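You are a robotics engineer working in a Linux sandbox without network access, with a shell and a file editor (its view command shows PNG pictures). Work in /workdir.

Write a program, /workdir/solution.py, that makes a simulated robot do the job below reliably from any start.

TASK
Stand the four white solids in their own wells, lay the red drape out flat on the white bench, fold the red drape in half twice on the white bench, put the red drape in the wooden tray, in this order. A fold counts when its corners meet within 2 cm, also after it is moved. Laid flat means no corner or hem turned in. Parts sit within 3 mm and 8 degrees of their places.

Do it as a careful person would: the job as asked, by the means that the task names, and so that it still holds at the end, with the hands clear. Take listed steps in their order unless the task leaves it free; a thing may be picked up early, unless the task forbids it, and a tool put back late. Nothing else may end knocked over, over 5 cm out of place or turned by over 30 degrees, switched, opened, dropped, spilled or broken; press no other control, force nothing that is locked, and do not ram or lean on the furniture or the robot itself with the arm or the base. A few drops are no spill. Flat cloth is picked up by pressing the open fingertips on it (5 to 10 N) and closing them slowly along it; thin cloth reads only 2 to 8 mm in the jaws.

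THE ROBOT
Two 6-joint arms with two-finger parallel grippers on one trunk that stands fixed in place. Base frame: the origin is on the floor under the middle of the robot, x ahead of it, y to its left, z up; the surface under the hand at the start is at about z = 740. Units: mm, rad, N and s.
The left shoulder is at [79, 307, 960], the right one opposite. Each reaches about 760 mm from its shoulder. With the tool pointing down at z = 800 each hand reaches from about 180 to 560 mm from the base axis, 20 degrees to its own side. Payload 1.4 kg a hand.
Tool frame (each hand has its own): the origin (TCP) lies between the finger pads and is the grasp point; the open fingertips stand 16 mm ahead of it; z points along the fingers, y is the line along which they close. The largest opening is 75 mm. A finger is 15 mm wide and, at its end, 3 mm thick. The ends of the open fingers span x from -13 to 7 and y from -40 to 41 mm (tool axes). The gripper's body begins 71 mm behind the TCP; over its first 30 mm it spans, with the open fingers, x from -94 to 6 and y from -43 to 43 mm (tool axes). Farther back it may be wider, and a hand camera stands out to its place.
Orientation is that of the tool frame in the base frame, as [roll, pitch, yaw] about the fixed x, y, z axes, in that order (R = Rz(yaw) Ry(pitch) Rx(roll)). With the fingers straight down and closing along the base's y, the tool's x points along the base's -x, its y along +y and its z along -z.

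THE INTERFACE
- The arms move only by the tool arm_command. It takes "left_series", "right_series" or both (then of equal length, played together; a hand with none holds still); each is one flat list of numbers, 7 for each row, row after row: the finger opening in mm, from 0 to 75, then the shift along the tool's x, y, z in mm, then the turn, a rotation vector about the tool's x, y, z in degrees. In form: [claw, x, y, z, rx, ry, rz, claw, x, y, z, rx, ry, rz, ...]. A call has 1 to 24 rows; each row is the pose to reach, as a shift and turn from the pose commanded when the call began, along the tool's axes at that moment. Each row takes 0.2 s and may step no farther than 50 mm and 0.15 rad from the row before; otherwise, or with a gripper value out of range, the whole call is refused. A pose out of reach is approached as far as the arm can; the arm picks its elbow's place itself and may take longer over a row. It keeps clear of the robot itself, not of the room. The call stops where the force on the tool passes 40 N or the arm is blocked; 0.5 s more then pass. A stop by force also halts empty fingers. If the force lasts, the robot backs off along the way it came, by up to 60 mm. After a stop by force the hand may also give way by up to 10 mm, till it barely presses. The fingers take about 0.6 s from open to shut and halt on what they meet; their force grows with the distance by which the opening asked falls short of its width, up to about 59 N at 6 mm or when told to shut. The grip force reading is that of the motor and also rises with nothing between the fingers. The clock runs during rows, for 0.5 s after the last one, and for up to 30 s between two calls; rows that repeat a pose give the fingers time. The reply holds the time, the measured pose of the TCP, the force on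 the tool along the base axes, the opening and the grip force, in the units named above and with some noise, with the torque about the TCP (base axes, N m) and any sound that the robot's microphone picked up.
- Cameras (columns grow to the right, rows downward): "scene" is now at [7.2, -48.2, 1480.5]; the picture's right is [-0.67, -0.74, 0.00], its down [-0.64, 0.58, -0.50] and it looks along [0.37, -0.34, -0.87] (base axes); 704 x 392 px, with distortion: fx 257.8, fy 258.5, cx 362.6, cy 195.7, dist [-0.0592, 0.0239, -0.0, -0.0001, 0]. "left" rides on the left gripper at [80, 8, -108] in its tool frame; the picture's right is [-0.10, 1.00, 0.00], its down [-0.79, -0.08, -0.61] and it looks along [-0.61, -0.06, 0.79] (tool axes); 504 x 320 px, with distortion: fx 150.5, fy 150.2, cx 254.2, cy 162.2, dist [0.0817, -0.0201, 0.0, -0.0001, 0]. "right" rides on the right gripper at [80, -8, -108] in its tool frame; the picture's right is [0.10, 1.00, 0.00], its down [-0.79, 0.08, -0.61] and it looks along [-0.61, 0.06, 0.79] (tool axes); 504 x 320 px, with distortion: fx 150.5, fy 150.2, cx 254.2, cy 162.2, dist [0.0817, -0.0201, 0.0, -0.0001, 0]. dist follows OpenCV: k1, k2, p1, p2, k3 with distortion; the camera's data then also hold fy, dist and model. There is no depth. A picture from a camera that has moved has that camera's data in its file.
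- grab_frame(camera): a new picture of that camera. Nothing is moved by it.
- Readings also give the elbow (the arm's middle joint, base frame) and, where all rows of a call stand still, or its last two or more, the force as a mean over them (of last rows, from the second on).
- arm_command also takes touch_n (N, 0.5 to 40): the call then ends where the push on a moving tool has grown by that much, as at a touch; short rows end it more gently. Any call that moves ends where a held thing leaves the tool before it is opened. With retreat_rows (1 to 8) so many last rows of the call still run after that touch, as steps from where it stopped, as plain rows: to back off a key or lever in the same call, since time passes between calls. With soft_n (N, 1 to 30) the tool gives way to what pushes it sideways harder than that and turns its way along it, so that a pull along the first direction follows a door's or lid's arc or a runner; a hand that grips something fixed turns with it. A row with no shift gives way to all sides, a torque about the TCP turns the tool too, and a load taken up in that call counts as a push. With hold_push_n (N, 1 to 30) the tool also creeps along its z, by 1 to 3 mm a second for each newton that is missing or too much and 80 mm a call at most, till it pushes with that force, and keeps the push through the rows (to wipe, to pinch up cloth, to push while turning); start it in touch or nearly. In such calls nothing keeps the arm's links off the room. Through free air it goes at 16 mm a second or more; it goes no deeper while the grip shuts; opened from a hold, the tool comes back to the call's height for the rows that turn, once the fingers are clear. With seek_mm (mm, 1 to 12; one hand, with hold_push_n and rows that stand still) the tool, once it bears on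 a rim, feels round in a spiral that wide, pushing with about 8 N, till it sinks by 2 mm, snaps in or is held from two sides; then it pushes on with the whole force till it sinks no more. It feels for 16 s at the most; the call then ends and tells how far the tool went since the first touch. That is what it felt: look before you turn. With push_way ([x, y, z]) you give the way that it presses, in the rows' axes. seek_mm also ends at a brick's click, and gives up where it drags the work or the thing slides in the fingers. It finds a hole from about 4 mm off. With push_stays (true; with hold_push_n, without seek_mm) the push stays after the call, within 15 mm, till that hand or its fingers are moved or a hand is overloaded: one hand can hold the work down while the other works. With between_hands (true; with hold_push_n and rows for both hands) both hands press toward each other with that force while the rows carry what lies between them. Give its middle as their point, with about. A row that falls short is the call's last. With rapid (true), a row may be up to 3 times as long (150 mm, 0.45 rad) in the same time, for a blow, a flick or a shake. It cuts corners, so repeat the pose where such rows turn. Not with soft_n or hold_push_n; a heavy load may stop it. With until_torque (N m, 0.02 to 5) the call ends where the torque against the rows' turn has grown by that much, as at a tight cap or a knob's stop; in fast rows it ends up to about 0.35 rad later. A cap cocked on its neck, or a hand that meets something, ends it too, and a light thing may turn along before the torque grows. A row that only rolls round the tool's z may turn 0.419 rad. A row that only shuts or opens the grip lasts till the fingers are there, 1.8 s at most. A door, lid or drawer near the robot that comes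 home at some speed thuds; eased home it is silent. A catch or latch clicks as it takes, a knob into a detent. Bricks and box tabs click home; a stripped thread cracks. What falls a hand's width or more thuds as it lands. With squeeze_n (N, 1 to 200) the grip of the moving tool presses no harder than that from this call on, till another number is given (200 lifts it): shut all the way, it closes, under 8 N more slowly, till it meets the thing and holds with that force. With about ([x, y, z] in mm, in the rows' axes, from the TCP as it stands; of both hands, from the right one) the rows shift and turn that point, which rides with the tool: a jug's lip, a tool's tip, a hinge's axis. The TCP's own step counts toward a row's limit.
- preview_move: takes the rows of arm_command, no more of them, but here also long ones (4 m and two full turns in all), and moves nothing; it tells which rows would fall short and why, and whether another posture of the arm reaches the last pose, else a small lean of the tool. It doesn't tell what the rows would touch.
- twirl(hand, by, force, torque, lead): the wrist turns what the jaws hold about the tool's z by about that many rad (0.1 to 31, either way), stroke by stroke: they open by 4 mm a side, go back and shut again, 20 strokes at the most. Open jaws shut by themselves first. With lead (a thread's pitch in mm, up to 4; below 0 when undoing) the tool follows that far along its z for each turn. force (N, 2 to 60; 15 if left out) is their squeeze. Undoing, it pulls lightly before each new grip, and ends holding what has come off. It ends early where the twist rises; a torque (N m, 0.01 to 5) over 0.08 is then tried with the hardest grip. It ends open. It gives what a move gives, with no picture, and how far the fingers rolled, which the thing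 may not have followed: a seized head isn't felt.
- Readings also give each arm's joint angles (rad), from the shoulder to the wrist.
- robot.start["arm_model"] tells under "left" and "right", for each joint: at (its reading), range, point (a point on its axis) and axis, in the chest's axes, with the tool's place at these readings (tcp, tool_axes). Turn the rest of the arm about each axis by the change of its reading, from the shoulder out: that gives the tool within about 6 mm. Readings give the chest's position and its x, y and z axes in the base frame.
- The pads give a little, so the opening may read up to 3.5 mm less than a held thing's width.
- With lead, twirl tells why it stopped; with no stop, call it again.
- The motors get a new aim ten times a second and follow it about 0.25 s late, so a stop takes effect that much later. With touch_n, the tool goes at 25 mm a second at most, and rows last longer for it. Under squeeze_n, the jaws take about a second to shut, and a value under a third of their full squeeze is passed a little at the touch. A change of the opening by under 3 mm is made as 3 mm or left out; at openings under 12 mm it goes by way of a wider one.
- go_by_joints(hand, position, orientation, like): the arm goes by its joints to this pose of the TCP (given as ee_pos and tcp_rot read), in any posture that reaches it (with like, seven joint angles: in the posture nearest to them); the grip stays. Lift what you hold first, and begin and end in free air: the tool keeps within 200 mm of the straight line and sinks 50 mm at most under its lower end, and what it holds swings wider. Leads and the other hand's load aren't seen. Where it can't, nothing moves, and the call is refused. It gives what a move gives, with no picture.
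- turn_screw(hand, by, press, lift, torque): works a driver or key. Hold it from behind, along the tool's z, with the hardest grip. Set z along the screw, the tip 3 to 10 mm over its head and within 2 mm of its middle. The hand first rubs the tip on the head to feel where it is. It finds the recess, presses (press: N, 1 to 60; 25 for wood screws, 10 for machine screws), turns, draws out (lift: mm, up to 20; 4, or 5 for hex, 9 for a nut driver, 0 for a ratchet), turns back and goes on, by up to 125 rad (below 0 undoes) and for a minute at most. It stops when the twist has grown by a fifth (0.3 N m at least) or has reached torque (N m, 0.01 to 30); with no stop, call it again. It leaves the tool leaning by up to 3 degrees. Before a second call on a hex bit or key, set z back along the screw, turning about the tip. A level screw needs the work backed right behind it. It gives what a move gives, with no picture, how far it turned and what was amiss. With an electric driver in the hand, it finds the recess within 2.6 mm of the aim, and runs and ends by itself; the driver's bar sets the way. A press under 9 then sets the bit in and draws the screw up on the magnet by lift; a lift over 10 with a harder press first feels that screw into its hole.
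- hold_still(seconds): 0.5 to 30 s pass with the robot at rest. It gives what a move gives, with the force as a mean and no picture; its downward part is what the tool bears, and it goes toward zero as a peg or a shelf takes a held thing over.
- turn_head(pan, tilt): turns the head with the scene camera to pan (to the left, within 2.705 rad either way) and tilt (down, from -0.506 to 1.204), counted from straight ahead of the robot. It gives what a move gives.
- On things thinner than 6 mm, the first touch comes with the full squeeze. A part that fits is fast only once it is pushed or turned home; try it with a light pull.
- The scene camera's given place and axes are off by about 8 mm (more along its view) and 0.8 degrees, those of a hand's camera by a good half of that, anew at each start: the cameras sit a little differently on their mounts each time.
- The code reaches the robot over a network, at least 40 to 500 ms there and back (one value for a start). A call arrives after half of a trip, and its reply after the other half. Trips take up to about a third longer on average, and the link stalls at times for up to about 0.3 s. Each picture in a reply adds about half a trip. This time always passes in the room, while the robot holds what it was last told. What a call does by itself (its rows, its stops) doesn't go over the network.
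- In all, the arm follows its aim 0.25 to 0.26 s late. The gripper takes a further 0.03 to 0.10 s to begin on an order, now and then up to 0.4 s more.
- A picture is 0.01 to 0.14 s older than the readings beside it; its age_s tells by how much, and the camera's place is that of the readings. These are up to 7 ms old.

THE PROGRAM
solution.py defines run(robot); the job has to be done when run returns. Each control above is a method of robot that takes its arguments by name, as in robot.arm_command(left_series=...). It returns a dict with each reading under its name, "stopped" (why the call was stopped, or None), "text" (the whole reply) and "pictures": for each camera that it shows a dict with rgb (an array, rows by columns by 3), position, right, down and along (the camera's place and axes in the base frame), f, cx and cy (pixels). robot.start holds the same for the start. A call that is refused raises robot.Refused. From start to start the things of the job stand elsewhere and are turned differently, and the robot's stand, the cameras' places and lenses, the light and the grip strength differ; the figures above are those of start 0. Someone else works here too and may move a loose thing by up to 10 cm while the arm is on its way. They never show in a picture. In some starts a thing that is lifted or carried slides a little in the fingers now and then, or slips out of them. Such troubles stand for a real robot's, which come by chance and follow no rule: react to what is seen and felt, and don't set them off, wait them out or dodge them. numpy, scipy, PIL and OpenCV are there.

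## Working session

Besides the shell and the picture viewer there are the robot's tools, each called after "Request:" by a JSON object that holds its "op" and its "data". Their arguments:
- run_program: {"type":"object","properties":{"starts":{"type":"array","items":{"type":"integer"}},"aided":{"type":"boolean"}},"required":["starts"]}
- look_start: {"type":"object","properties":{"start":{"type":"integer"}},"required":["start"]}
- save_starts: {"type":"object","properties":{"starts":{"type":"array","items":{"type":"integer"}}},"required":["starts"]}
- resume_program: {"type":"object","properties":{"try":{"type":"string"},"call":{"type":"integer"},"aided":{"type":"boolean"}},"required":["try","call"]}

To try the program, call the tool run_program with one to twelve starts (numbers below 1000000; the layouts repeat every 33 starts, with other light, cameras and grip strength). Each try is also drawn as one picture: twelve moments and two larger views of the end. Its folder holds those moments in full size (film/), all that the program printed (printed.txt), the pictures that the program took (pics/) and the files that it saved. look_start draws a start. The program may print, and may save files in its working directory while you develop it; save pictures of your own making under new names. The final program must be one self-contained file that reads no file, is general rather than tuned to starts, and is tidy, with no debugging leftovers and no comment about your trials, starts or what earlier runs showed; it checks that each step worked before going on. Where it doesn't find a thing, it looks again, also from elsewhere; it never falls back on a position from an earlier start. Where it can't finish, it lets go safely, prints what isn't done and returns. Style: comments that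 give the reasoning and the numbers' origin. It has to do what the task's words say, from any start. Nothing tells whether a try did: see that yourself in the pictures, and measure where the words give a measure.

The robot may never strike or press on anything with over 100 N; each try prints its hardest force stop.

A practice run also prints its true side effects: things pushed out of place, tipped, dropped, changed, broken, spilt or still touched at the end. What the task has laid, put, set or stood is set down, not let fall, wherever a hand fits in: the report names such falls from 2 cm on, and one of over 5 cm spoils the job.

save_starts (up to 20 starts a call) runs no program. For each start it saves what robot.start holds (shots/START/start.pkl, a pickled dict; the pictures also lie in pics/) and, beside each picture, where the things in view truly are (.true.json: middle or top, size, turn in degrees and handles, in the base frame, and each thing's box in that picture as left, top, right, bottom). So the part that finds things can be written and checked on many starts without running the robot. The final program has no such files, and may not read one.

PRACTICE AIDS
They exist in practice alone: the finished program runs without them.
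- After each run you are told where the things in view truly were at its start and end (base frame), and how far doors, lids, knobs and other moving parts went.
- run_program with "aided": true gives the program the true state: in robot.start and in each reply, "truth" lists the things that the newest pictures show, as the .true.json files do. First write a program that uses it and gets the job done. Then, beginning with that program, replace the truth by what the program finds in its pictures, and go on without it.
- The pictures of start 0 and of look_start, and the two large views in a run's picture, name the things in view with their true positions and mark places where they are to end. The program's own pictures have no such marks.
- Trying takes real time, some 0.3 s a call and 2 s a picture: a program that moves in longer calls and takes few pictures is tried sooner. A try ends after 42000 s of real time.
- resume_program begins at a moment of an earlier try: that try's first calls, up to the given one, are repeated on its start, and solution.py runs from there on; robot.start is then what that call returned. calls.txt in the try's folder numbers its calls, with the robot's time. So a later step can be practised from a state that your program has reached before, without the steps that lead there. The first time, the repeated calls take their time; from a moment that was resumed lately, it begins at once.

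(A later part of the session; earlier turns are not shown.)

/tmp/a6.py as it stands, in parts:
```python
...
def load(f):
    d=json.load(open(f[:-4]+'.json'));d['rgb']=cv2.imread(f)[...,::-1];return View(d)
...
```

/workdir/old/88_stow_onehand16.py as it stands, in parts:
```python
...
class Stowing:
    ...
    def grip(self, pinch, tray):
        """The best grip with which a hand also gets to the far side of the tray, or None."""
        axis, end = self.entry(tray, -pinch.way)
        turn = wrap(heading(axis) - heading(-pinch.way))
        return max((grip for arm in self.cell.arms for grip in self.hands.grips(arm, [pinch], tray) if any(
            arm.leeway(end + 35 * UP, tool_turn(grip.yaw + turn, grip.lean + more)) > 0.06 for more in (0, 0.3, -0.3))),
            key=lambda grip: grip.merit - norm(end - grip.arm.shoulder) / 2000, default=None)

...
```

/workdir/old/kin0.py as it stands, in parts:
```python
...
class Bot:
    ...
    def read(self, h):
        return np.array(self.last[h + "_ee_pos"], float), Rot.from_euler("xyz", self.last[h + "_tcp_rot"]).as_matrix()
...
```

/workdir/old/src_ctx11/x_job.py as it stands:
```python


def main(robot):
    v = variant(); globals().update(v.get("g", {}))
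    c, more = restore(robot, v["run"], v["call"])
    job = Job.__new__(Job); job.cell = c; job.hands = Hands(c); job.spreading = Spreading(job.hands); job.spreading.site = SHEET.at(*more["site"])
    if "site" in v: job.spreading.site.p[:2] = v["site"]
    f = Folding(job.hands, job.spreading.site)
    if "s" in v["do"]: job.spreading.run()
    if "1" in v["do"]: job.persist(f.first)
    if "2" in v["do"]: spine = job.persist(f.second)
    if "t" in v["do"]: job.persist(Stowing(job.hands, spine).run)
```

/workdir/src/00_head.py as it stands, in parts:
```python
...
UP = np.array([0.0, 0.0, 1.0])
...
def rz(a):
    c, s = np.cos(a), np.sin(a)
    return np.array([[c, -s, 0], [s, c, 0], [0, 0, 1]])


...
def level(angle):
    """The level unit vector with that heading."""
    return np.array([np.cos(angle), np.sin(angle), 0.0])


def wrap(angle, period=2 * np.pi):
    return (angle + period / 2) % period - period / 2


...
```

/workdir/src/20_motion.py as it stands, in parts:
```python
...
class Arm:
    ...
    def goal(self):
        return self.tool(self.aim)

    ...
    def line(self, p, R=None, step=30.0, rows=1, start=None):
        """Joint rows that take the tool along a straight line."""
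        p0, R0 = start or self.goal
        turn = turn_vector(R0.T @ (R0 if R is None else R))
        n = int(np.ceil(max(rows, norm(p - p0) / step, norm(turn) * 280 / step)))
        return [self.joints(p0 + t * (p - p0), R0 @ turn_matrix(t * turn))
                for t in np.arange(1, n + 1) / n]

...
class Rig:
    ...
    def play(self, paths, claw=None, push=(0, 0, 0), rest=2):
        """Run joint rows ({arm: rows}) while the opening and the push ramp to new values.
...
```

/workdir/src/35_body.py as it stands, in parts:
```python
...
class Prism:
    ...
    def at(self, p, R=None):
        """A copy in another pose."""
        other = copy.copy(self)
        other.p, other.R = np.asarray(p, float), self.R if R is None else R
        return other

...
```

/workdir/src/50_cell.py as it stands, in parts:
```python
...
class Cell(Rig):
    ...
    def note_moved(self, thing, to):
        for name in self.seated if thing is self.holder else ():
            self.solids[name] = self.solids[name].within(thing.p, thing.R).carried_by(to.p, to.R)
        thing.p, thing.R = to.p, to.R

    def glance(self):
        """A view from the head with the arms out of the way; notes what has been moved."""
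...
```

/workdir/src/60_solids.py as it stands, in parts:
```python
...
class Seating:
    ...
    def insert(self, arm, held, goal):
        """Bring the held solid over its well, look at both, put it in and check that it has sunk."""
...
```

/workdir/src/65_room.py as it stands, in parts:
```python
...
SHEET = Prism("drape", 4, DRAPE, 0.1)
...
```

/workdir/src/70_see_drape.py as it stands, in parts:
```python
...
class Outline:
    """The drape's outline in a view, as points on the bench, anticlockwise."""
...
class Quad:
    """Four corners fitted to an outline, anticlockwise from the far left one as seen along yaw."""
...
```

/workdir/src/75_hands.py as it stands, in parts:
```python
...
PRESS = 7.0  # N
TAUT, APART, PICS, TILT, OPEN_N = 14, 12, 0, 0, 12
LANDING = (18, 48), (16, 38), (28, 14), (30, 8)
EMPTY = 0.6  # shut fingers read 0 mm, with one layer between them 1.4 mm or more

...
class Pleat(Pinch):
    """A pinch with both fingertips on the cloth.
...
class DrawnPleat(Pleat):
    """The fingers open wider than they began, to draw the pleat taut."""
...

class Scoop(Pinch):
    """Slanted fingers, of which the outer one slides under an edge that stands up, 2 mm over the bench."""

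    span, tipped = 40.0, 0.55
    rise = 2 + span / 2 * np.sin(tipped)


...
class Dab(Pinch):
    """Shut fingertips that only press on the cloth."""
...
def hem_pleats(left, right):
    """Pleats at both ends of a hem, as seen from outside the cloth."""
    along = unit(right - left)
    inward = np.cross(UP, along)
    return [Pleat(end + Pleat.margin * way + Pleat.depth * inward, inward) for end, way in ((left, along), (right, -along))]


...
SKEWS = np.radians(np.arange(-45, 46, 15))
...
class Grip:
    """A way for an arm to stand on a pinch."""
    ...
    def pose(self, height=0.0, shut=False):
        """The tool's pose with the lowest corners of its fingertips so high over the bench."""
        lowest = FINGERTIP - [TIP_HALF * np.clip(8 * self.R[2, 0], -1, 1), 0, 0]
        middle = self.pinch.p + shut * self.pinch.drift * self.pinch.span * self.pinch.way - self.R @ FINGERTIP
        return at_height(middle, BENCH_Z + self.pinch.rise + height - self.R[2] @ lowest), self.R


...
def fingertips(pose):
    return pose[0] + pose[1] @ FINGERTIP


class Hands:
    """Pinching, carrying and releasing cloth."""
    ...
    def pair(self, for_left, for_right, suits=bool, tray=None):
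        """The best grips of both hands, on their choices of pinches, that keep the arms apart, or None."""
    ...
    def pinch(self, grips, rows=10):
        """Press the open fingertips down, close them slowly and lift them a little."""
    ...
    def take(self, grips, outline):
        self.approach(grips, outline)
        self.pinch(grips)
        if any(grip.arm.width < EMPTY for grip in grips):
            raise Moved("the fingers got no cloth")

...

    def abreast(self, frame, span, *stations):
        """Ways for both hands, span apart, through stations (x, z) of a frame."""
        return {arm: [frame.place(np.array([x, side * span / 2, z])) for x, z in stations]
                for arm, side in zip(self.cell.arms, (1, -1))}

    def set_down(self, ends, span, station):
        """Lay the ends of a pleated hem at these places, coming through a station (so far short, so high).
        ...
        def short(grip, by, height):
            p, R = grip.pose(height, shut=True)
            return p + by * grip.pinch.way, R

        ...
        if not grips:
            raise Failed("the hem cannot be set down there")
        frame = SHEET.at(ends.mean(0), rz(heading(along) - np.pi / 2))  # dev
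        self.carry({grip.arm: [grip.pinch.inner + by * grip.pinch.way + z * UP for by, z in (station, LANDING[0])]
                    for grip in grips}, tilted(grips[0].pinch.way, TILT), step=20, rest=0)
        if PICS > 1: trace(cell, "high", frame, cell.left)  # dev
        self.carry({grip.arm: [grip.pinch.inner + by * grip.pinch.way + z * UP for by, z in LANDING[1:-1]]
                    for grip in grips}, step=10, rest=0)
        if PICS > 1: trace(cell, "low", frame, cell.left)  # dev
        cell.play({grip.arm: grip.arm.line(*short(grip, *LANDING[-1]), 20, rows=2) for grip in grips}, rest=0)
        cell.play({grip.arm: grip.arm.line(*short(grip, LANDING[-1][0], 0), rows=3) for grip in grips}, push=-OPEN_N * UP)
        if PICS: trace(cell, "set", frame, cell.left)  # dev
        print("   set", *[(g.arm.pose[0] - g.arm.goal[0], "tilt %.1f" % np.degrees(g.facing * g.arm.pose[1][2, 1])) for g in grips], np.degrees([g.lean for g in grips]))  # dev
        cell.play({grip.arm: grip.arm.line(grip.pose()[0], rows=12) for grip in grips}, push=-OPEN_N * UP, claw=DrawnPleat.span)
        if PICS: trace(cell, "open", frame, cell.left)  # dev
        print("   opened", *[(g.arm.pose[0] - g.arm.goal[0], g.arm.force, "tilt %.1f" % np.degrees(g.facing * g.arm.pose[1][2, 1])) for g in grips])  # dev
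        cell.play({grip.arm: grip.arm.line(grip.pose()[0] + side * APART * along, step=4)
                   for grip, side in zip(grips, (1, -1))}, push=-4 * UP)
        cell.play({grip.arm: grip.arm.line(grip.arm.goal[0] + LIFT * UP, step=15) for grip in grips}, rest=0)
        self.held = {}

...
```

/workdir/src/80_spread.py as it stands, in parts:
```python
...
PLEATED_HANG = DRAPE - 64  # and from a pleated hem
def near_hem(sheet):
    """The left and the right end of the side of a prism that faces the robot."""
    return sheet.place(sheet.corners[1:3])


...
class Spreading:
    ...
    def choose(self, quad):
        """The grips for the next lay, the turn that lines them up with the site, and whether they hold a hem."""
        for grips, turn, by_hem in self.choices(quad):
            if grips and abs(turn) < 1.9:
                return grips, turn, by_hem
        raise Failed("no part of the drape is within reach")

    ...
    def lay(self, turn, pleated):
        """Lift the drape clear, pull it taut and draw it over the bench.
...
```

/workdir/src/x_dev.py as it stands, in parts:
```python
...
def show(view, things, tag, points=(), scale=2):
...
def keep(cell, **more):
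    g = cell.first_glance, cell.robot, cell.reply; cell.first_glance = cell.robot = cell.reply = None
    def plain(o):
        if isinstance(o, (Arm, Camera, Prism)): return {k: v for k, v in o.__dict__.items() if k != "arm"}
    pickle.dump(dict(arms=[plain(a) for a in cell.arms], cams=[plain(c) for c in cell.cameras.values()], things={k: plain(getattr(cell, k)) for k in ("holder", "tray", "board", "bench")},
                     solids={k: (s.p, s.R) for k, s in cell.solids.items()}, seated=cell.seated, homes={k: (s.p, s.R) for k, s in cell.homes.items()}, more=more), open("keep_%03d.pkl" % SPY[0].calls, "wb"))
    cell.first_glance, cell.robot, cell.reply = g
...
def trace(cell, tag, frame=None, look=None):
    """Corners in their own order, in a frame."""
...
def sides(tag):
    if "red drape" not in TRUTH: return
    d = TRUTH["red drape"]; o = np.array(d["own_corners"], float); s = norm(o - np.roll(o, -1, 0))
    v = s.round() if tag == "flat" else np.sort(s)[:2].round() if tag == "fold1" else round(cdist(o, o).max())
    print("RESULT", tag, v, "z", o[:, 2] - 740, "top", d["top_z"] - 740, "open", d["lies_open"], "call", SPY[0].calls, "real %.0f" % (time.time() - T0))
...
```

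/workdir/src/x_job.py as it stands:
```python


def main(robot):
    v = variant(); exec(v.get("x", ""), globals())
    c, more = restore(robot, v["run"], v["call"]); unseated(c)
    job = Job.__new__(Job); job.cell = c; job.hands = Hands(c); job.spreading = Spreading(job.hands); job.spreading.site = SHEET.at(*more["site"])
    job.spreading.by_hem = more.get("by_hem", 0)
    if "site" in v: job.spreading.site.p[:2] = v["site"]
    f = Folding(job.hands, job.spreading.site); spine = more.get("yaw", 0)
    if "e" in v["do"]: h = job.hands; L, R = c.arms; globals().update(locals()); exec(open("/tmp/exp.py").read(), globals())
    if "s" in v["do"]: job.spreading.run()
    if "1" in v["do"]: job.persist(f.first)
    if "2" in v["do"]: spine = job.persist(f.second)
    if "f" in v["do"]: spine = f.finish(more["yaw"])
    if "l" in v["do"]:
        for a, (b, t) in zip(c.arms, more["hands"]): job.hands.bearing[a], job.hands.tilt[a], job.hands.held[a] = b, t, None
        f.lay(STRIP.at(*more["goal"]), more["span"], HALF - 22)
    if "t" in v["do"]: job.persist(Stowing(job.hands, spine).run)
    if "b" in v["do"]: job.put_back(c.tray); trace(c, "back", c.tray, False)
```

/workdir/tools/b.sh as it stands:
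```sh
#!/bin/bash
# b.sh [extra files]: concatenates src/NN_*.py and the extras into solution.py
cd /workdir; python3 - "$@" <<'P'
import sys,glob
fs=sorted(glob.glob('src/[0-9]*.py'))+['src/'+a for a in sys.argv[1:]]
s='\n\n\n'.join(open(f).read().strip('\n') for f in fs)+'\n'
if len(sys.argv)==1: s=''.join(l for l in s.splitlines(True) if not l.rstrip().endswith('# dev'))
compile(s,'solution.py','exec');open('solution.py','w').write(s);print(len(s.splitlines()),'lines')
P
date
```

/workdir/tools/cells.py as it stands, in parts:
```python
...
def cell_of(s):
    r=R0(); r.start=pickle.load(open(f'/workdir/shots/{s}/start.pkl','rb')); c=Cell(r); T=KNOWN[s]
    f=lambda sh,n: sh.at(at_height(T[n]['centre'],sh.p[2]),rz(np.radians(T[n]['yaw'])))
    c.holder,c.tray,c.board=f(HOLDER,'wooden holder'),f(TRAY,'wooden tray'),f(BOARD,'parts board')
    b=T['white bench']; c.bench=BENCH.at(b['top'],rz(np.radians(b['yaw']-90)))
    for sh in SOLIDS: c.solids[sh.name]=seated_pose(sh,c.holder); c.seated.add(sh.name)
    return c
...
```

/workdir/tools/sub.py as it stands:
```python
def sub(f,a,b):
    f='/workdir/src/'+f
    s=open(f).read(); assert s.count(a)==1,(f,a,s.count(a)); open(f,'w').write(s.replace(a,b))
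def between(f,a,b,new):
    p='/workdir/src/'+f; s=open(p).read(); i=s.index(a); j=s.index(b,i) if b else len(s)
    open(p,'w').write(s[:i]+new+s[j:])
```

```bash
cd /workdir; cat tools/check_sites.py tools/cells.py; cat src/10_kin.py | sed -n 1,124p; sed -n 1,189p src/35_body.py
```

```text
exec(open('/workdir/tools/cells.py').read())
import builtins
def print(*a): pass
def keep(*a,**k): pass
SITES=pickle.load(open('/workdir/tools/sites.pkl','rb')); ims=[]
class Q:
    def __init__(s,sh): s.p=sh.p; s.corners=sh.place(sh.corners[:4]); sd=np.roll(s.corners,-1,0)-s.corners; s.out=np.cross(unit(sd),UP); s.middles=s.corners+sd/2
for s in map(int,sys.argv[1:]):
    t=time.time(); c=cell_of(s); h=Hands(c); msg=[s]; extra=[]
    for a in c.arms: a.wall = c.bench.R[:, 0], c.bench.R[:, 0] @ c.bench.p + c.bench.across / 2
    try:
        site=SHEET.at(*SITES[s][:2]); home=c.tray.at(c.tray.p); hh=c.holder.at(c.holder.p)
        for k,g in zip((c.holder,c.tray),SITES[s][2]): c.note_moved(k,k.at(*g))
        f=Folding(h,site); state=[site]; f.quad=lambda yaw: Q(state[-1]); f.halve=lambda yaw,goal,hang: state.append(goal.at(goal.p-18*goal.R[:,0])); f.turn=lambda q,g: state.append(g)
        def gather(quad,margin):
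            if not h.pair(*zip(middle_pleats(*quad.middles[::2], (Pleat.margin, margin)))): msg.append('NOGATHER')
        f.gather=gather; f.first(); yaw=f.second()
        extra+=list(zip(state,[(0,0,255),(0,160,0),(160,160,0),(200,0,200)])); msg+=[]
        pk=state[-1]; c.heap=Prism("drape",4,.85*HALF,65.,top=65.).at(at_height(pk.p,772),pk.R)
        tray,hol,b=Stowing(h,yaw).plan(pk); msg+=['holder',(hol.p-c.holder.p)[:2].round(),'%.2f'%c.shift_plan(c.holder,hol)[0]]; c.note_moved(c.holder,hol); msg+=['room %.0f'%room_round(b,[c.holder])]; g=h.slide_plan(pk.p,b.p,b.yaw-pk.yaw); msg+=['tray',tray.p[:2].round(),round(np.degrees(b.yaw)),g[0].arm.hand]; extra+=[(tray,(0,200,200)),(b,(200,100,0))]
        c.note_moved(c.tray,tray); c.heap=c.heap.at(at_height(tray.p,772)); msg+=['back %.2f'%c.shift_plan(c.tray,home)[0],'%.2f'%c.shift_plan(c.holder,hh)[0]]
    except Failed as e: msg.append(e)
    ims.append(plan_picture(c,extra))
    builtins.print(*msg,'%.0fs'%(time.time()-t),flush=True)
ims+=[ims[0]*0]*(-len(ims)%3)
cv2.imwrite('/workdir/v/a%s.png'%sys.argv[1],np.vstack([np.hstack(ims[i:i+3]) for i in range(0,len(ims),3)]))
"""cell_of(layout): a Cell with the true furnishing and the solids seated; draw(cells): plan pictures"""
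exec(open('/workdir/tools/lib.py').read())
KNOWN=pickle.load(open('/workdir/tools/known.pkl','rb'))
KNOWN[4]['parts board']=dict(centre=[559,122,747],yaw=45)
for s,y in ((8,240),(13,140),(14,140),(15,140),(28,240)): KNOWN[s]['white bench']=dict(top=[496,y,740],yaw=90)
class R0: pass
class _S: calls=0
SPY=[_S]
def cell_of(s):
    r=R0(); r.start=pickle.load(open(f'/workdir/shots/{s}/start.pkl','rb')); c=Cell(r); T=KNOWN[s]
    f=lambda sh,n: sh.at(at_height(T[n]['centre'],sh.p[2]),rz(np.radians(T[n]['yaw'])))
    c.holder,c.tray,c.board=f(HOLDER,'wooden holder'),f(TRAY,'wooden tray'),f(BOARD,'parts board')
    b=T['white bench']; c.bench=BENCH.at(b['top'],rz(np.radians(b['yaw']-90)))
    for sh in SOLIDS: c.solids[sh.name]=seated_pose(sh,c.holder); c.seated.add(sh.name)
    return c
def plan_picture(c,extra=(),lines=(),k=0.3):
    im=np.full((int(1150*k),int(1700*k),3),255,np.uint8)
    px=lambda P: np.int32(np.c_[(850-np.reshape(P,(-1,3))[:,1])*k,(1000-np.reshape(P,(-1,3))[:,0])*k])
    box=lambda t,col,w=1: cv2.polylines(im,[px(t.place(t.corners[:t.sides]))],True,col,w,cv2.LINE_AA)
    cv2.fillPoly(im,[px([[-80,-410,0],[150,-410,0],[150,410,0],[-80,410,0]])],(220,220,220))
    for t,col in ((c.bench,(0,0,0)),(c.holder,(0,140,220)),(c.tray,(0,140,220)),(c.board,(220,100,0))): box(t,col)
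    for t,col in extra: box(t,col)
    for P in lines: cv2.polylines(im,[px(P)],False,(200,0,200),1,cv2.LINE_AA)
    return im
# ---------------------------------------------------------------- kinematics
# Link lengths and ranges are those of robot.start["arm_model"] with every
# joint turned back to zero; its fixed third joint is left out.

SIDE = {"left": -1.0, "right": 1.0}
SHOULDER = {hand: np.array([60.0, -300.0 * s, 960.0]) for hand, s in SIDE.items()}
Q_LOW = np.array([-2.583, -1.536, 0.035, -1.536, 0.035, -2.059])
Q_HIGH = np.array([3.019, 2.059, 3.054, 1.536, 3.107, 2.059])
SHOULDER_OUT, UPPER_ARM, WRIST = 20.0, 264.0, 74.0
FOREARM = np.array([-60.0, 0.0, 245.0])
HAND = np.array([44.0, 0.0, 166.3])
ELBOW_STRAIGHT = np.arctan2(-FOREARM[0], FOREARM[2])
TIP = 16.0  # the fingertips stand this far ahead of the TCP
PLATE_CENTRE, PLATE_HALF = np.array([35.0, 0.0, 883.0]), np.array([115.0, 410.0, 12.0])
# The room that the robot keeps free round its beam, as preview_move tells it.
BEAM_CENTRE, BEAM_HALF = np.array([30.0, 0.0, 825.0]), np.array([136.0, 437.0, 40.0])


def chain(hand, q):
    """A point on each joint's axis, the axes, and the tool's place and turn."""
    s = SIDE[hand]
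    R = rz(s * q[0])
    across = R[:, 1]
    shoulder = SHOULDER[hand] + SHOULDER_OUT * R[:, 0]
    R = R @ ry(q[1])
    elbow = shoulder + UPPER_ARM * R[:, 2]
    R = R @ ry(q[2])
    wrist = elbow + R @ FOREARM
    R = R @ ry(q[3])
    knuckle, swing = wrist + WRIST * R[:, 2], s * R[:, 0]
    R = R @ rx(s * (q[4] - np.pi / 2)) @ rz(s * q[5])
    points = np.array([SHOULDER[hand], shoulder, elbow, wrist, knuckle, knuckle])
    axes = np.array([s * UP, across, across, across, swing, s * R[:, 2]])
    return points, axes, knuckle + R @ HAND, R


def forward(hand, q):
    return chain(hand, q)[2:]


def jacobian(hand, q, point=None):
    """How a point of the tool (rows 0-2) and its turn (rows 3-5) follow the joints."""
    points, axes, p, _ = chain(hand, q)
    return np.vstack([np.cross(axes, (p if point is None else point) - points).T, axes.T])


def inverse(hand, p, R):
    """Elbow-up joint angles; for a pose too far out, those of the stretched arm."""
    s = SIDE[hand]
    w = p - R @ HAND - SHOULDER[hand]
    azimuth = heading(w)
    M = rz(-azimuth) @ R
    swing = np.arccos(np.clip(s * M[1, 2], -1, 1))
    pitch = np.arctan2(M[0, 2], M[2, 2]) % (2 * np.pi)
    roll = s * heading(((ry(pitch) @ rx(s * (swing - np.pi / 2))).T @ M)[:, 0])
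    out = np.hypot(w[0], w[1]) - SHOULDER_OUT - WRIST * np.sin(pitch)
    up = w[2] - WRIST * np.cos(pitch)
    fore = np.hypot(FOREARM[0], FOREARM[2])
    cosine = (out ** 2 + up ** 2 - UPPER_ARM ** 2 - fore ** 2) / (2 * UPPER_ARM * fore)
    bend = np.arccos(np.clip(cosine, -1, 1))
    lift = np.arctan2(out, up) - np.arctan2(fore * np.sin(bend), UPPER_ARM + fore * np.cos(bend))
    elbow = bend + ELBOW_STRAIGHT
    return np.array([s * azimuth, lift, elbow, pitch - lift - elbow, swing, roll])


def tool_turn(yaw, lean=0.0):
    """Fingers down and closing across the heading yaw, their tips leaning toward it."""
    return rz(yaw) @ ry(np.pi - lean)


def hand_balls(claw):
    """Balls (x, y, z, radius in the tool frame) that cover the fingers, their roots, body and camera."""
    # Cuts through a finger: z, the x of its sloping edge, half its thickness.
    cuts = [(15, -8, 1), (2, -17, 2), (-12, -26, 3), (-26, -36, 5), (-40, -45, 8), (-58, -58, 11)]
    balls = [(x, s * (claw / 2 + r), z, r) for z, edge, r in cuts
             for x in np.linspace(edge + r, 6 - r / 2, 3) for s in (-1, 1)]
    balls += [(-79, s * (claw / 2 + 4.5), -64, 22) for s in (-1, 1)]
    balls += [(x, y, -94, 26) for x in (-74, -20) for y in (-22, 22)]
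    return np.array(balls + [(42, 0, -130, 22), (88, 0, -118, 26), (-44, 0, -150, 38)], float)


OPEN = 75.0
OPEN_HAND = hand_balls(OPEN)
BEHIND_FINGERS = OPEN_HAND[:, 2] < -60
# The same for upper arm, forearm, wrist and hand, sized by where preview_move lets the arms meet.
LINK_BALLS = [np.array([(0, 0, 60, 50), (0, 0, 130, 45), (0, 0, 200, 55), (0, 0, 264, 65)]),
              np.array([(-55, 0, 60, 50), (-60, 0, 120, 40), (-60, 0, 180, 42), (-60, 0, 245, 50)]),
              np.array([(-60, 0, 30, 40), (-70, 0, 80, 40), (0, 0, 75, 42)]), OPEN_HAND]
LINK_RADII = np.vstack(LINK_BALLS)[:, 3]


def segment_distance(points, a, b):
    parts = np.clip((points - a) @ (b - a) / ((b - a) @ (b - a)), 0, 1)
    return norm(points - a - parts[..., None] * (b - a))


def box_distance(points, half):
    beyond = abs(points) - half
    return norm(np.maximum(beyond, 0)) + np.minimum(beyond.max(-1), 0)


def body_gap(hand, q):
    """Clearance of a hand from the plate that carries the arms, its own arm and the parked one."""
    points, _, p, R = chain(hand, q)
    centres = np.vstack([p + OPEN_HAND[:, :3] @ R.T, points[3:5]])
    radii = np.append(OPEN_HAND[:, 3], [40, 40])
    gaps = [box_distance(centres - PLATE_CENTRE, PLATE_HALF), box_distance(centres - BEAM_CENTRE, BEAM_HALF),
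            segment_distance(centres, points[1], points[2]) - 45]
    own, other = SHOULDER[hand], SHOULDER[hand] * [1, -1, 1]
    gaps += [segment_distance(centres, own - 70 * UP, own) - 50,
             segment_distance(centres, other - 70 * UP, other + UPPER_ARM * UP) - 115]
    return (np.min(gaps, 0) - radii).min()


def arm_balls(hand, q):
    """The centres of the balls that cover an arm from its shoulder to its fingers."""
    points, _, p, R = chain(hand, q)
    frames = [(point, rz(SIDE[hand] * q[0]) @ ry(pitch)) for point, pitch in zip(points[1:4], np.cumsum(q[1:4]))]
    return np.vstack([p + balls[:, :3] @ R.T for (p, R), balls in zip(frames + [(p, R)], LINK_BALLS)])


def arms_gap(left, right):
    """Clearance between the arms at these joint angles."""
    return (cdist(arm_balls("left", left), arm_balls("right", right)) - LINK_RADII[:, None] - LINK_RADII).min()
# -------------------------------------------------------------- rigid things

def polygon(sides, across):
    """Corners of a regular polygon; a hexagon has two on its x axis, a square none."""
    angles = 2 * np.pi * (np.arange(sides) + (0.5 if sides == 4 else 0.0)) / sides
    return np.array([level(a) for a in angles]) * across / 2 / np.cos(np.pi / sides)


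def rim(corners, count):
    """About count points round a level polygon, with its direction and outward normal there."""
    each = int(np.ceil(count / len(corners)))
    sides = np.roll(corners, -1, 0) - corners
    parts = 0.05 + 0.9 * (np.arange(each) + 0.5) / each
    points = (corners[:, None] + parts[:, None] * sides[:, None]).reshape(-1, 3)
    along = np.repeat(unit(sides), each, 0)
    return np.array([points, along, np.cross(along, UP)])


class Prism:
    """A prism round its own z axis, with its middle at p and turned by R."""

    def __init__(self, name, sides, across, height, top=0.0, detail=24, length=None):
        self.name, self.sides, self.across, self.height = name, sides, across, height
        self.round = sides > 6
        self.rest_z = BENCH_Z + top - height / 2
        self.p, self.R = self.rest_z * UP, np.eye(3)
        outline = polygon(sides, across) * [1, (length or across) / across, 1]
        self.corners = np.vstack([outline + s * height / 2 * UP for s in (1, -1)])
        middles, _, self.faces = rim(outline, sides)
        self.depths = norm(middles)
        # Edge points, each with its direction and the normals of the faces that meet there.
        table = [(p + s * height / 2 * UP, along, out, s * UP)
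                 for s in (1, -1) for p, along, out in zip(*rim(outline, detail))]
        rims = len(table)
        table += [(corner + t * height * UP, UP, self.faces[i], self.faces[i - 1])
                  for i, corner in enumerate(outline) for t in (-0.36, -0.12, 0.12, 0.36)]
        self.table = np.array(table).transpose(1, 0, 2)
        self.sharp = (np.arange(len(table)) < rims) | (not self.round)

    def at(self, p, R=None):
        """A copy in another pose."""
        other = copy.copy(self)
        other.p, other.R = np.asarray(p, float), self.R if R is None else R
        return other

    def place(self, points):
        return self.p + points @ self.R.T

    def within(self, p, R):
        """This pose counted in a frame; carried_by undoes it."""
        return self.at((self.p - p) @ R, R.T @ self.R)

    def carried_by(self, p, R):
        return self.at(p + R @ self.p, R @ self.R)

    def carrier(self, goal):
        """The pose of the frame that carries this to goal."""
        R = goal.R @ self.R.T
        return goal.p - R @ self.p, R

    def raised(self, height):
        return self.at(self.p + height * UP)

    @property
    def yaw(self):
        return heading(self.R[:, 0])

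    def twins(self):
        """The poses that look the same, but for those with the z axis pointing down."""
        turns = [self.R @ rx(flip) @ rz(2 * np.pi * k / self.sides)
                 for flip in (0, np.pi) for k in range(self.sides)]
        return [self.at(self.p, R) for R in turns if R[2, 2] > -0.5]

    def edges(self, eye, outline_only=False):
        """Points, directions and outward sides, in own axes, of the edges seen from eye."""
        points, along, one, other = self.table
        sight = (eye - self.p) @ self.R - points
        a, b = (sight * one).sum(1) > 0, (sight * other).sum(1) > 0
        seen = (a != b) | (a & self.sharp & (not outline_only))
        return np.array([points, along, one + other])[:, seen]

    def gap(self, points):
        """About how far points lie outside, below zero inside."""
        local = (points - self.p) @ self.R
        side = (local @ self.faces.T - self.depths).max(-1)
        end = abs(local[..., 2]) - self.height / 2
        return np.where((side > 0) & (end > 0), np.hypot(side, end), np.maximum(side, end))

    def hides(self, eye, points):
        """Whether this stands between eye and each of the points."""
        normals = np.vstack([self.faces, UP, -UP]) @ self.R.T
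        depths = np.append(self.depths, [self.height / 2] * 2) + 1
        # The line of sight is inside from the last face that it enters to the first that it leaves.
        before, after = (eye - self.p) @ normals.T - depths, (points - self.p) @ normals.T - depths
        crossing = before / np.where(before == after, 1e-9, before - after)
        enters = np.where(before >= after, crossing, 0).max(-1)
        return np.maximum(enters, 0) < np.where(before < after, crossing, 1).min(-1)


class Ball(Prism):
    def __init__(self, name, across):
        super().__init__(name, 32, across, across)
        self.corners = np.vstack([polygon(12, 0.966 * across * np.cos(a)) + across / 2 * np.sin(a) * UP
                                  for a in np.linspace(-np.pi / 2, np.pi / 2, 7)])

    def twins(self):
        return [self.at(self.p, rz(yaw) @ ry(-lean)) for yaw in np.radians(np.arange(0, 360, 15))
                for lean in np.radians(np.arange(-40, 56, 8))]

    def edges(self, eye, outline_only=False):
        sight = (eye - self.p) @ self.R
        axis, sine = unit(sight), min(self.across / 2 / norm(sight), 0.9)
        side = unit(np.cross(axis, np.eye(3)[np.argmin(abs(axis))]))
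        out = self.faces[:, :2] @ [side, np.cross(axis, side)]
        points = self.across / 2 * (sine * axis + np.sqrt(1 - sine ** 2) * out)
        return np.array([points, np.cross(axis, out), out])

    def gap(self, points):
        return norm(points - self.p) - self.across / 2

    def hides(self, eye, points):
        sight = points - eye
        nearest = np.clip(sight @ (self.p - eye) / (sight ** 2).sum(-1), 0, 1)
        return self.gap(eye + nearest[:, None] * sight) < 1


# Sizes of the things, as measured. The wells are given by their place in the
# holder's own axes and their outline; all but the ball's leave 1 mm a side.
CUBE, HEXAGON = Prism("cube", 4, 44.0, 44.0), Prism("six-sided prism", 6, 44.0, 62.0)
CYLINDER, BALL = Prism("cylinder", 24, 48.0, 70.0), Ball("ball", 48.0)
HOLDER = Prism("holder", 4, 149.0, 20.0, top=24.0, detail=64)
TRAY = Prism("tray", 4, 277.0, 24.0, top=28.0, detail=96)
TRAY_WALL = Prism("wall", 4, 5.0, 24.0, length=277.0)
BOARD = Prism("board", 4, 155.0, 8.0, top=8.0)
BENCH = Prism("bench", 4, 680.0, 0.1, detail=160, length=1180.0)  # its x points to the wall
WELLS = {name: (np.array([x, y, HOLDER.height / 2]), polygon(sides, across))
         for name, x, y, sides, across in [
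             (CUBE.name, -38, -38, 4, 46.0), (HEXAGON.name, 38, 38, 6, 46.0),
             (CYLINDER.name, -38, 38, 24, 50.0), (BALL.name, 38, -38, 24, 34.0)]}
WELL_RIMS = np.hstack([rim(centre + outline, 24) for centre, outline in WELLS.values()])

# Maps of the bench from above cover this patch of the base frame.
MAP_STEP = 3.0
MAP = np.stack(np.meshgrid(np.arange(-180, 960, MAP_STEP), np.arange(-840, 900, MAP_STEP), [0.0],
                           indexing="ij"), -1)[:, :, 0].astype(np.float32)


def from_above(view, image, z):
    """An image as a map of the plane at height z; zero where that isn't seen."""
    return sample(np.float32(image) * view.open, view.project(MAP + np.float32(z * UP)))


def find_square(shape, inside, around):
    """Where a square covers the most of one map and the band round it the most of another.

    Gives the shape standing there and the mean of the first map over it.
    """
    best = -np.inf, None, 0.0
    span = np.arange(-0.75 * shape.across - 30, 0.75 * shape.across + 31, MAP_STEP)
    span -= span[len(span) // 2]
    grid = np.stack(np.meshgrid(span, span, indexing="ij"), -1)
    for yaw in np.radians(np.arange(0, 90, 4)):
        beyond = abs(grid @ rz(yaw)[:2, :2]).max(-1) - shape.across / 2
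        square = np.float32(beyond < 0)
        cover = cv2.filter2D(inside, -1, square)
        score = cover + cv2.filter2D(around, -1, np.float32(abs(beyond - 13) < 9))
        cell = np.unravel_index(score.argmax(), score.shape)
        if score[cell] > best[0]:
            found = shape.at(at_height(MAP[cell], shape.p[2]), rz(yaw))
            best = score[cell], found, cover[cell] / square.sum()
    return best[1:]


def well_contrast(holder, views):
    """How much darker the views are just inside the wells' rims than outside."""
    points, _, out = WELL_RIMS
    total = 0.0
    for view in views:
        uv = view.project(holder.place(np.array([points + 2.5 * out, points - 2.5 * out])))
        outside, inside = np.log(sample(view.grey, uv) + 0.02)
        seen = sample(np.float32(view.open & view.wood), uv).min(0)
        total += (np.clip(outside - inside, -0.3, 0.3) * seen).sum()
    return total


def with_wells_turned_right(holder, views):
    """The holder's outline is the same every quarter turn; its wells aren't."""
    turned = [holder.at(holder.p, holder.R @ rz(k * np.pi / 2)) for k in range(4)]
    return max(turned, key=lambda h: well_contrast(h, views))
```

```bash
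cd /workdir; python3 - <<'E'
import sys; sys.path.insert(0,'tools')
from sub import *
sub('75_hands.py','''class Scoop(Pinch):''','''class Claw(Pinch):
    """Open fingers, of which only the outer one touches the cloth; a pleat may stand between them."""

    span, tipped = 50.0, 0.14
    rise = span / 2 * np.sin(tipped)


class Scoop(Pinch):''')
sub('75_hands.py','''    def abreast(self''','''    def draw_plan(self, corner, side, hem, slack):
        """Grips for one hand to pin the drape on a side, and for the other to draw a corner away from there."""
        cell, outer = self.cell, corner + CLAW_INSET[0] * side + CLAW_INSET[1] * hem
        pins = [Dab(corner + far * side + aside * hem, level(yaw), -((aside - CLAW_INSET[1]) / far / 0.5) ** 2)
                for far, aside, yaw in itertools.product((170, 220, 270), (25, 60, 95), np.arange(4) * np.pi / 4)]
        claws = [[Claw(outer - drawn * side + Claw.span * rz(skew) @ side, rz(skew) @ side, -0.2 * abs(skew)) for skew in SKEWS[2:5]]
                 for drawn in (0, slack)]
        plans = []
        for arm, other in itertools.permutations(cell.arms):
            ends, choices = {(grip.pinch.yaw, grip.facing) for grip in self.grips(arm, claws[1])}, {arm: claws[0], other: pins}
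            grips = ends and self.pair(choices[cell.left], choices[cell.right],
                                       lambda grip: grip.arm is other or (grip.pinch.yaw, grip.facing) in ends)
            if grips:
                plans.append((grips[0].merit + grips[1].merit, *sorted(grips, key=lambda grip: grip.arm is other)))
        return max(plans, key=first, default=())[1:]

    def abreast(self''')
sub('75_hands.py','''EMPTY = 0.6''','''CLAW_INSET = 11.0, 20.0
EMPTY = 0.6''')
E
cat > tools/check_draw.py <<'E'
exec(open('/workdir/tools/cells.py').read())
import builtins
def print(*a): pass
SITES=pickle.load(open('/workdir/tools/sites.pkl','rb'))
for s in map(int,sys.argv[1:]):
    t=time.time(); c=cell_of(s); h=Hands(c)
    for a in c.arms: a.wall = c.bench.R[:, 0], c.bench.R[:, 0] @ c.bench.p + c.bench.across / 2
    site=SHEET.at(*SITES[s][:2])
    for k,g in zip((c.holder,c.tray),SITES[s][2]): c.note_moved(k,k.at(*g))
    msg=[s,site.p[:2],round(np.degrees(site.yaw))]
    for k,corner in enumerate(near_hem(site)):
        side,hem=site.R[:,0],site.R[:,1]*(2*k-1); corner=corner+70*side
        g=h.draw_plan(corner,side,hem,80)
        msg+=['| %s %.2f pin %s %.2f leans %s'%(g[0].arm.hand,g[0].merit,((g[1].pinch.p-corner)@np.array([side,hem]).T).round(),g[1].merit,np.degrees([x.lean for x in g]).round())] if g else ['| NONE']
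    builtins.print(*msg,'%.0fs'%(time.time()-t),flush=True)
E
tools/b.sh x_dev.py x_job.py; cat tools/lib.py; (python3 tools/check_draw.py $(seq 0 2 32) > /tmp/a1 2>&1 &) ; timeout 500 python3 tools/check_draw.py $(seq 1 2 32) > /tmp/a2 2>&1; sleep 20; cat /tmp/a1 /tmp/a2 | sort -n
```

```text
3186 lines
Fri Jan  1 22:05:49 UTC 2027
"""Loads the src modules for offline work."""
import glob,pickle,sys,json,time
sys.path.insert(0,'/workdir/tools')
from mont import mont
for _f in sorted(glob.glob('/workdir/src/[0-9]*.py')): exec(compile(open(_f).read(),_f,'exec'))
np.set_printoptions(precision=2,suppress=True,linewidth=170)
def bgr(v,scale=1):
    im=(np.clip(v.colour[...,::-1]*215,0,255)).astype(np.uint8)
    return cv2.resize(im,None,fx=scale,fy=scale,interpolation=cv2.INTER_CUBIC) if scale!=1 else im.copy()
def dots(im,uv,scale=1,col=(0,255,0),r=1):
    for u in np.asarray(uv).reshape(-1,2):
        if abs(u).max()<5000: cv2.circle(im,tuple(int(round(16*((x+.5)*scale-.5))) for x in u),int(16*r),col,-1,cv2.LINE_AA,4)
    return im
def load_survey(f):
    st,out=pickle.load(open(f,'rb'))
    arms={h:Arm(h,st) for h in SIDE};cams={h:Camera(h,st,arms.get(h)) for h in ('scene','left','right')}
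    V=[];T={t['name']:t for t in st['truth']}
    for o in out:
        if o['cam'] in arms: arms[o['cam']].drag=o['drag'];arms[o['cam']].width=75
        V.append(View(cams[o['cam']],o['pic']));T.update(o['truth'])
    return V,T,arms,cams

SHAPES={s.name:s for s in (CUBE,HEXAGON,CYLINDER,BALL,HOLDER,TRAY,BOARD)}
def show(*a,**k): pass
def miss(*a): return ''
def load_dbg(f):
    d=pickle.load(open(f,'rb')); v=View.__new__(View); v.__dict__.update(d['view']); v.colour=v.colour.astype(np.float32); v.grey=v.colour.mean(2); v.bench=v.open&v.white&(v.grey>0.38)
    return v,[SHAPES[n].at(p,R) for n,p,R in d['things'] if n in SHAPES],d['points'],d['truth']
0 [ 410. -250.] 5 | NONE | NONE 0s
1 [430. 150.] -5 | NONE | left 0.35 pin [220.  25.] 0.41 leans [20. 15.] 2s
2 [430. 180.] -5 | NONE | left 0.34 pin [220.  25.] 0.41 leans [20. 20.] 2s
3 [420.  90.] 0 | left 0.40 pin [170.  60.] -0.26 leans [-5. 45.] | left 0.33 pin [170.  25.] 0.41 leans [25.  0.] 2s
4 [ 440. -320.] 15 | right 0.35 pin [220.  25.] 0.34 leans [ 0. 35.] | NONE 1s
5 [440.  70.] -5 | right 0.29 pin [170.  25.] 0.40 leans [40.  0.] | left 0.36 pin [220.  25.] 0.38 leans [ 15. -10.] 3s
6 [420.  80.] 0 | left 0.40 pin [170.  60.] 0.04 leans [-5. 45.] | left 0.33 pin [170.  25.] 0.41 leans [25.  0.] 2s
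7 [ 410. -250.] 5 | NONE | NONE 0s
8 [430. 150.] -5 | NONE | left 0.35 pin [220.  25.] 0.41 leans [20. 15.] 2s
9 [420.  90.] 0 | left 0.40 pin [170.  60.] -0.26 leans [-5. 45.] | left 0.33 pin [170.  25.] 0.41 leans [25.  0.] 2s
10 [430. 140.] -5 | NONE | left 0.35 pin [220.  25.] 0.42 leans [20. 15.] 3s
11 [430. 170.] -5 | NONE | left 0.34 pin [220.  25.] 0.41 leans [20. 20.] 2s
12 [ 440. -310.] 15 | right 0.35 pin [220.  25.] 0.34 leans [ 0. 35.] | NONE 1s
13 [440. 130.] -5 | NONE | left 0.37 pin [220.  25.] 0.38 leans [ 10. -10.] 3s
14 [420.  60.] 0 | left 0.39 pin [170.  60.] 0.04 leans [-5. 45.] | left 0.33 pin [170.  25.] 0.41 leans [25.  0.] 2s
15 [440.  90.] -5 | right 0.25 pin [170.  25.] 0.40 leans [45.  5.] | left 0.35 pin [170.  25.] 0.41 leans [20. -5.] 3s
16 [ 400. -280.] 0 | NONE | NONE 0s
17 [430. 150.] -5 | NONE | left 0.35 pin [220.  25.] 0.41 leans [20. 15.] 2s
18 [420. 120.] 0 | left 0.40 pin [170.  95.] -0.65 leans [ 0. 45.] | left 0.33 pin [220.  25.] 0.42 leans [25. 15.] 2s
19 [420. 130.] 0 | NONE | right 0.37 pin [220.  25.] 0.39 leans [25. 25.] 2s
20 [ 410. -290.] 5 | NONE | NONE 0s
21 [420. 140.] 0 | NONE | right 0.37 pin [220.  25.] 0.39 leans [25. 25.] 2s
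22 [450.  60.] -5 | right 0.29 pin [220.  25.] 0.39 leans [40. 20.] | left 0.41 pin [220.  25.] 0.38 leans [ 15. -10.] 3s
23 [440. 110.] -5 | right 0.12 pin [170.  25.] 0.40 leans [45. 15.] | left 0.37 pin [220.  25.] 0.38 leans [ 10. -10.] 3s
24 [ 440. -320.] 15 | right 0.35 pin [220.  25.] 0.34 leans [ 0. 35.] | NONE 1s
25 [430. 180.] -5 | NONE | left 0.34 pin [220.  25.] 0.41 leans [20. 20.] 2s
26 [420. 110.] 0 | left 0.40 pin [170.  95.] -0.52 leans [ 0. 45.] | left 0.37 pin [220.  25.] 0.38 leans [ 15. -10.] 2s
27 [430. 180.] -5 | NONE | left 0.34 pin [220.  25.] 0.41 leans [20. 20.] 2s
28 [430. 180.] -5 | NONE | left 0.34 pin [220.  25.] 0.41 leans [20. 20.] 2s
29 [420. 110.] 0 | left 0.40 pin [170.  95.] -0.52 leans [ 0. 45.] | left 0.37 pin [220.  25.] 0.38 leans [ 15. -10.] 2s
30 [ 420. -280.] 10 | NONE | NONE 0s
31 [430.  60.] -5 | right 0.29 pin [170.  25.] 0.40 leans [40. 10.] | right 0.37 pin [170.  25.] 0.31 leans [25. 35.] 2s
32 [430.  50.] -5 | right 0.33 pin [170.  25.] 0.39 leans [35.  0.] | right 0.39 pin [170.  25.] 0.28 leans [20. 40.] 2s
```

```bash
cd /workdir
cat > /tmp/exp.py <<'E'
sp = job.spreading; site = sp.site
if "held" in more:
    for a, (pinch, yaw, lean, b, t, l) in zip(c.arms, more["held"]): h.held[a], h.bearing[a], h.tilt[a], h.landed[a] = Grip(a, Pleat(*pinch), yaw, lean), b, t, l
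    old = list(h.held.values())
    h.set_down(near_hem(site), more["span"], v.get("station", (PLEATED_HANG - 47, PLEATED_HANG - 20)))
else:
    quad = Quad(Outline(c.glance()), site.yaw); grips, turn, by_hem = sp.choose(quad); sp.take(grips, quad.outline); sp.lay(turn, by_hem)
if v.get("level"):
    ends = np.mean(near_hem(site), 0) + np.outer((1, -1), 185 * site.R[:, 1]) + 110 * site.R[:, 0]
    for tipped in (0.07, -0.07, 0.035, -0.035, 0.0):
        class P(DrawnPleat): pass
        P.tipped = tipped; P.rise = 37 * abs(tipped)
        gs = [Grip(g.arm, P(p.inner, p.way), g.yaw + wrap(p.yaw - g.yaw, np.pi), 0.0) for g, p in zip(old, hem_pleats(*ends))]
        c.play({g.arm: g.arm.line(*g.pose(14), 15, rows=2) for g in gs}, rest=0)
        c.play({g.arm: g.arm.line(*g.pose(), rows=4) for g in gs}, push=-8 * UP)
        print("LEVEL", tipped, *["| tilt %.2f zo %.1f zi %.1f F %.1f" % (np.degrees(g.facing * g.arm.pose[1][2, 1]), *[(fingertips(g.arm.pose) + s * 38.5 * g.facing * g.arm.pose[1][:, 1])[2] - 740 for s in (-1, 1)], g.arm.force[2]) for g in gs])
    c.play({g.arm: g.arm.line(*g.pose(95), 15) for g in gs}, rest=0)
else:
    quad = Quad(Outline(c.glance()), site.yaw); show(quad.outline.view, [], "spread"); sides("flat"); keep(c, site=(site.p, site.R))
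E
cat > /tmp/variants <<'E'
run="134_start5",call=185,do="e",x="PICS=1;OPEN_N=12;DrawnPleat.tipped=-0.065",level=1
E
tools/b.sh x_dev.py x_job.py
```

```text
3186 lines
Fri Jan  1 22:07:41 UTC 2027
```

Request:
{"op": "resume_program", "data": {"try": "134_start5", "call": 185, "aided": true}}

```text
start 5: the program ran to its end; ended at 397 s after 20 calls; force stops 0; side effects: drape tray was pushed out of place; picture: runs/137_start5/film.png
truly, at the start (base frame, mm): wooden holder middle [525.0, 409.0, 752.0], turned 157.0 degrees; white cube middle [226.0, 429.0, 770.0], turned -84.0 degrees; white cylinder middle [306.0, 437.0, 783.0], turned -84.0 degrees; white six-sided prism middle [318.0, 531.0, 779.0], turned -72.0 degrees; white ball middle [217.0, 512.0, 774.0], turned -84.0 degrees; red drape middle [380.0, 161.0, 762.0], its own corners [[400.0, 188.0, 740.0], [295.0, 250.0, 741.0], [379.0, 95.0, 741.0], [499.0, 101.0, 743.0]], 23% lying open; white bench top [496.0, 140.0, 740.0], turned 90.0 degrees; drape tray top [319.0, -105.0, 745.0], turned -96.0 degrees; wooden tray middle [319.0, -105.0, 754.0], turned -96.0 degrees; parts board middle [261.0, 475.0, 747.0], turned -84.0 degrees
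truly, at the end (base frame, mm): wooden holder middle [525.0, 409.0, 752.0], turned 157.0 degrees; white cube middle [226.0, 429.0, 770.0], turned -84.0 degrees; white cylinder middle [306.0, 437.0, 783.0], turned -84.0 degrees; red drape middle [441.0, 82.0, 742.0], its own corners [[301.0, 273.0, 741.0], [606.0, 288.0, 741.0], [633.0, -99.0, 741.0], [288.0, -103.0, 741.0]], 80% lying open; white bench top [496.0, 140.0, 740.0], turned 90.0 degrees; drape tray top [320.0, -306.0, 745.0], turned -95.0 degrees; wooden tray middle [320.0, -306.0, 754.0], turned -95.0 degrees; parts board middle [261.0, 475.0, 747.0], turned -84.0 degrees
```

```bash
cd /workdir; for r in 137; do cat runs/${r}_start5/log.txt | grep -v refind; done
```

```text
VARIANT run="134_start5",call=185,do="e",x="PICS=1;OPEN_N=12;DrawnPleat.tipped=-0.065",level=1
T set x 102,414,392,101 y 198,167,-221,-195 z 1,1,1,6 top 30 tip 115,191,-2 w2.2 tip 116,-185,-2 w2.2 
   set (array([ 3.8, -6.6, -2.1]), 'tilt -1.9') (array([ 6.8, 10.7, -1.7]), 'tilt -2.8') [0. 0.]
T open x 6,316,384,22 y 198,230,-151,-181 z 0,1,1,0 top 24 tip 54,189,-1 w74.4 tip 60,-183,-1 w73.8 
   opened (array([ 9.1, -8.5, -1. ]), array([4.5, 0. , 6.5]), 'tilt -0.7') (array([16.7, 12.4, -1.3]), array([5.4, 2.2, 6.2]), 'tilt 0.0')
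LEVEL 0.07 | tilt 3.60 zo -2.4 zi 2.5 F 13.9 | tilt 2.81 zo -2.0 zi 1.8 F 12.0
LEVEL -0.07 | tilt -3.38 zo 1.7 zi -2.9 F 14.6 | tilt -4.47 zo 3.6 zi -2.4 F 11.7
LEVEL 0.035 | tilt 1.82 zo -2.8 zi -0.3 F 15.2 | tilt 0.97 zo -1.9 zi -0.6 F 12.0
LEVEL -0.035 | tilt -1.82 zo -0.5 zi -2.9 F 14.7 | tilt -2.68 zo 1.2 zi -2.4 F 11.8
LEVEL 0.0 | tilt -0.01 zo -2.4 zi -2.4 F 15.2 | tilt -0.25 zo -1.9 zi -2.2 F 11.6
real 170
```

```bash
cd /workdir
python3 - <<'E'
import sys; sys.path.insert(0,'tools')
from sub import *
between('75_hands.py','''        if PICS > 1: trace(cell, "low"''','''        if PICS: trace(cell, "set"''','''        if PICS > 1: trace(cell, "low", frame, cell.left)  # dev
        cell.play({grip.arm: grip.arm.line(*short(grip, *LANDING[-1]), 10, rows=2) for grip in grips}, rest=1)
        if PICS > 1: trace(cell, "drawn", frame, cell.left)  # dev
        cell.play({grip.arm: grip.arm.line(*short(grip, LANDING[-1][0], 0), rows=3) for grip in grips}, push=-OPEN_N * UP)
''')
sub('75_hands.py','''grip.arm.line(grip.pose()[0], rows=12)''','''grip.arm.line(grip.pose()[0] + ENDS_AT * grip.pinch.way, rows=12)''')
sub('75_hands.py','''grip.arm.line(grip.pose()[0] + side * APART * along, step=4)''','''grip.arm.line(grip.arm.goal[0] + side * APART * along, step=4)''')
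sub('75_hands.py','TAUT, APART, PICS, TILT, OPEN_N = 14, 12, 0, 0, 12','TAUT, APART, PICS, TILT, OPEN_N, ENDS_AT = 14, 12, 0, 0, 10, 0')
E
sed -n '/def set_down/,/self.held = {}/p' src/75_hands.py
cat > /tmp/variants <<'E'
run="134_start5",call=185,do="e",x="PICS=2;LANDING=((40,48),(30,30),(40,12),(42,8),(-10,7));ENDS_AT=-20;DrawnPleat.tipped=-0.01"
run="134_start5",call=185,do="e",x="PICS=1;TILT=30;LANDING=((50,48),(28,24),(28,9),(-10,7));ENDS_AT=-20;DrawnPleat.tipped=-0.01"
E
tools/b.sh x_dev.py x_job.py
```

```text
    def set_down(self, ends, span, station):
        """Lay the ends of a pleated hem at these places, coming through a station (so far short, so high).

        The hands land backward, which splays the hem out ahead of them. Then the
        fingertips are pressed down and opened as they go on, which draws the pleats out.
        """
        cell, along = self.cell, unit(ends[0] - ends[1])

        def short(grip, by, height):
            p, R = grip.pose(height, shut=True)
            return p + by * grip.pinch.way, R

        ends = np.mean(ends, 0) + np.outer((1, -1), ((span + TAUT) / 2 + Pleat.margin) * along)
        grips = self.pair(*([DrawnPleat(pleat.inner, pleat.way)] for pleat in hem_pleats(*ends)),
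                          lambda grip: grip.facing == self.held[grip.arm].facing)
        if not grips:
            raise Failed("the hem cannot be set down there")
        frame = SHEET.at(ends.mean(0), rz(heading(along) - np.pi / 2))  # dev
        self.carry({grip.arm: [grip.pinch.inner + by * grip.pinch.way + z * UP for by, z in (station, LANDING[0])]
                    for grip in grips}, tilted(grips[0].pinch.way, TILT), step=20, rest=0)
        if PICS > 1: trace(cell, "high", frame, cell.left)  # dev
        self.carry({grip.arm: [grip.pinch.inner + by * grip.pinch.way + z * UP for by, z in LANDING[1:-1]]
                    for grip in grips}, step=10, rest=0)
        if PICS > 1: trace(cell, "low", frame, cell.left)  # dev
        cell.play({grip.arm: grip.arm.line(*short(grip, *LANDING[-1]), 10, rows=2) for grip in grips}, rest=1)
        if PICS > 1: trace(cell, "drawn", frame, cell.left)  # dev
        cell.play({grip.arm: grip.arm.line(*short(grip, LANDING[-1][0], 0), rows=3) for grip in grips}, push=-OPEN_N * UP)
        if PICS: trace(cell, "set", frame, cell.left)  # dev
        print("   set", *[(g.arm.pose[0] - g.arm.goal[0], "tilt %.1f" % np.degrees(g.facing * g.arm.pose[1][2, 1])) for g in grips], np.degrees([g.lean for g in grips]))  # dev
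        cell.play({grip.arm: grip.arm.line(grip.pose()[0] + ENDS_AT * grip.pinch.way, rows=12) for grip in grips}, push=-OPEN_N * UP, claw=DrawnPleat.span)
        if PICS: trace(cell, "open", frame, cell.left)  # dev
        print("   opened", *[(g.arm.pose[0] - g.arm.goal[0], g.arm.force, "tilt %.1f" % np.degrees(g.facing * g.arm.pose[1][2, 1])) for g in grips])  # dev
        cell.play({grip.arm: grip.arm.line(grip.arm.goal[0] + side * APART * along, step=4)
                   for grip, side in zip(grips, (1, -1))}, push=-4 * UP)
        cell.play({grip.arm: grip.arm.line(grip.arm.goal[0] + LIFT * UP, step=15) for grip in grips}, rest=0)
        self.held = {}
3187 lines
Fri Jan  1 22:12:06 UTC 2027
```

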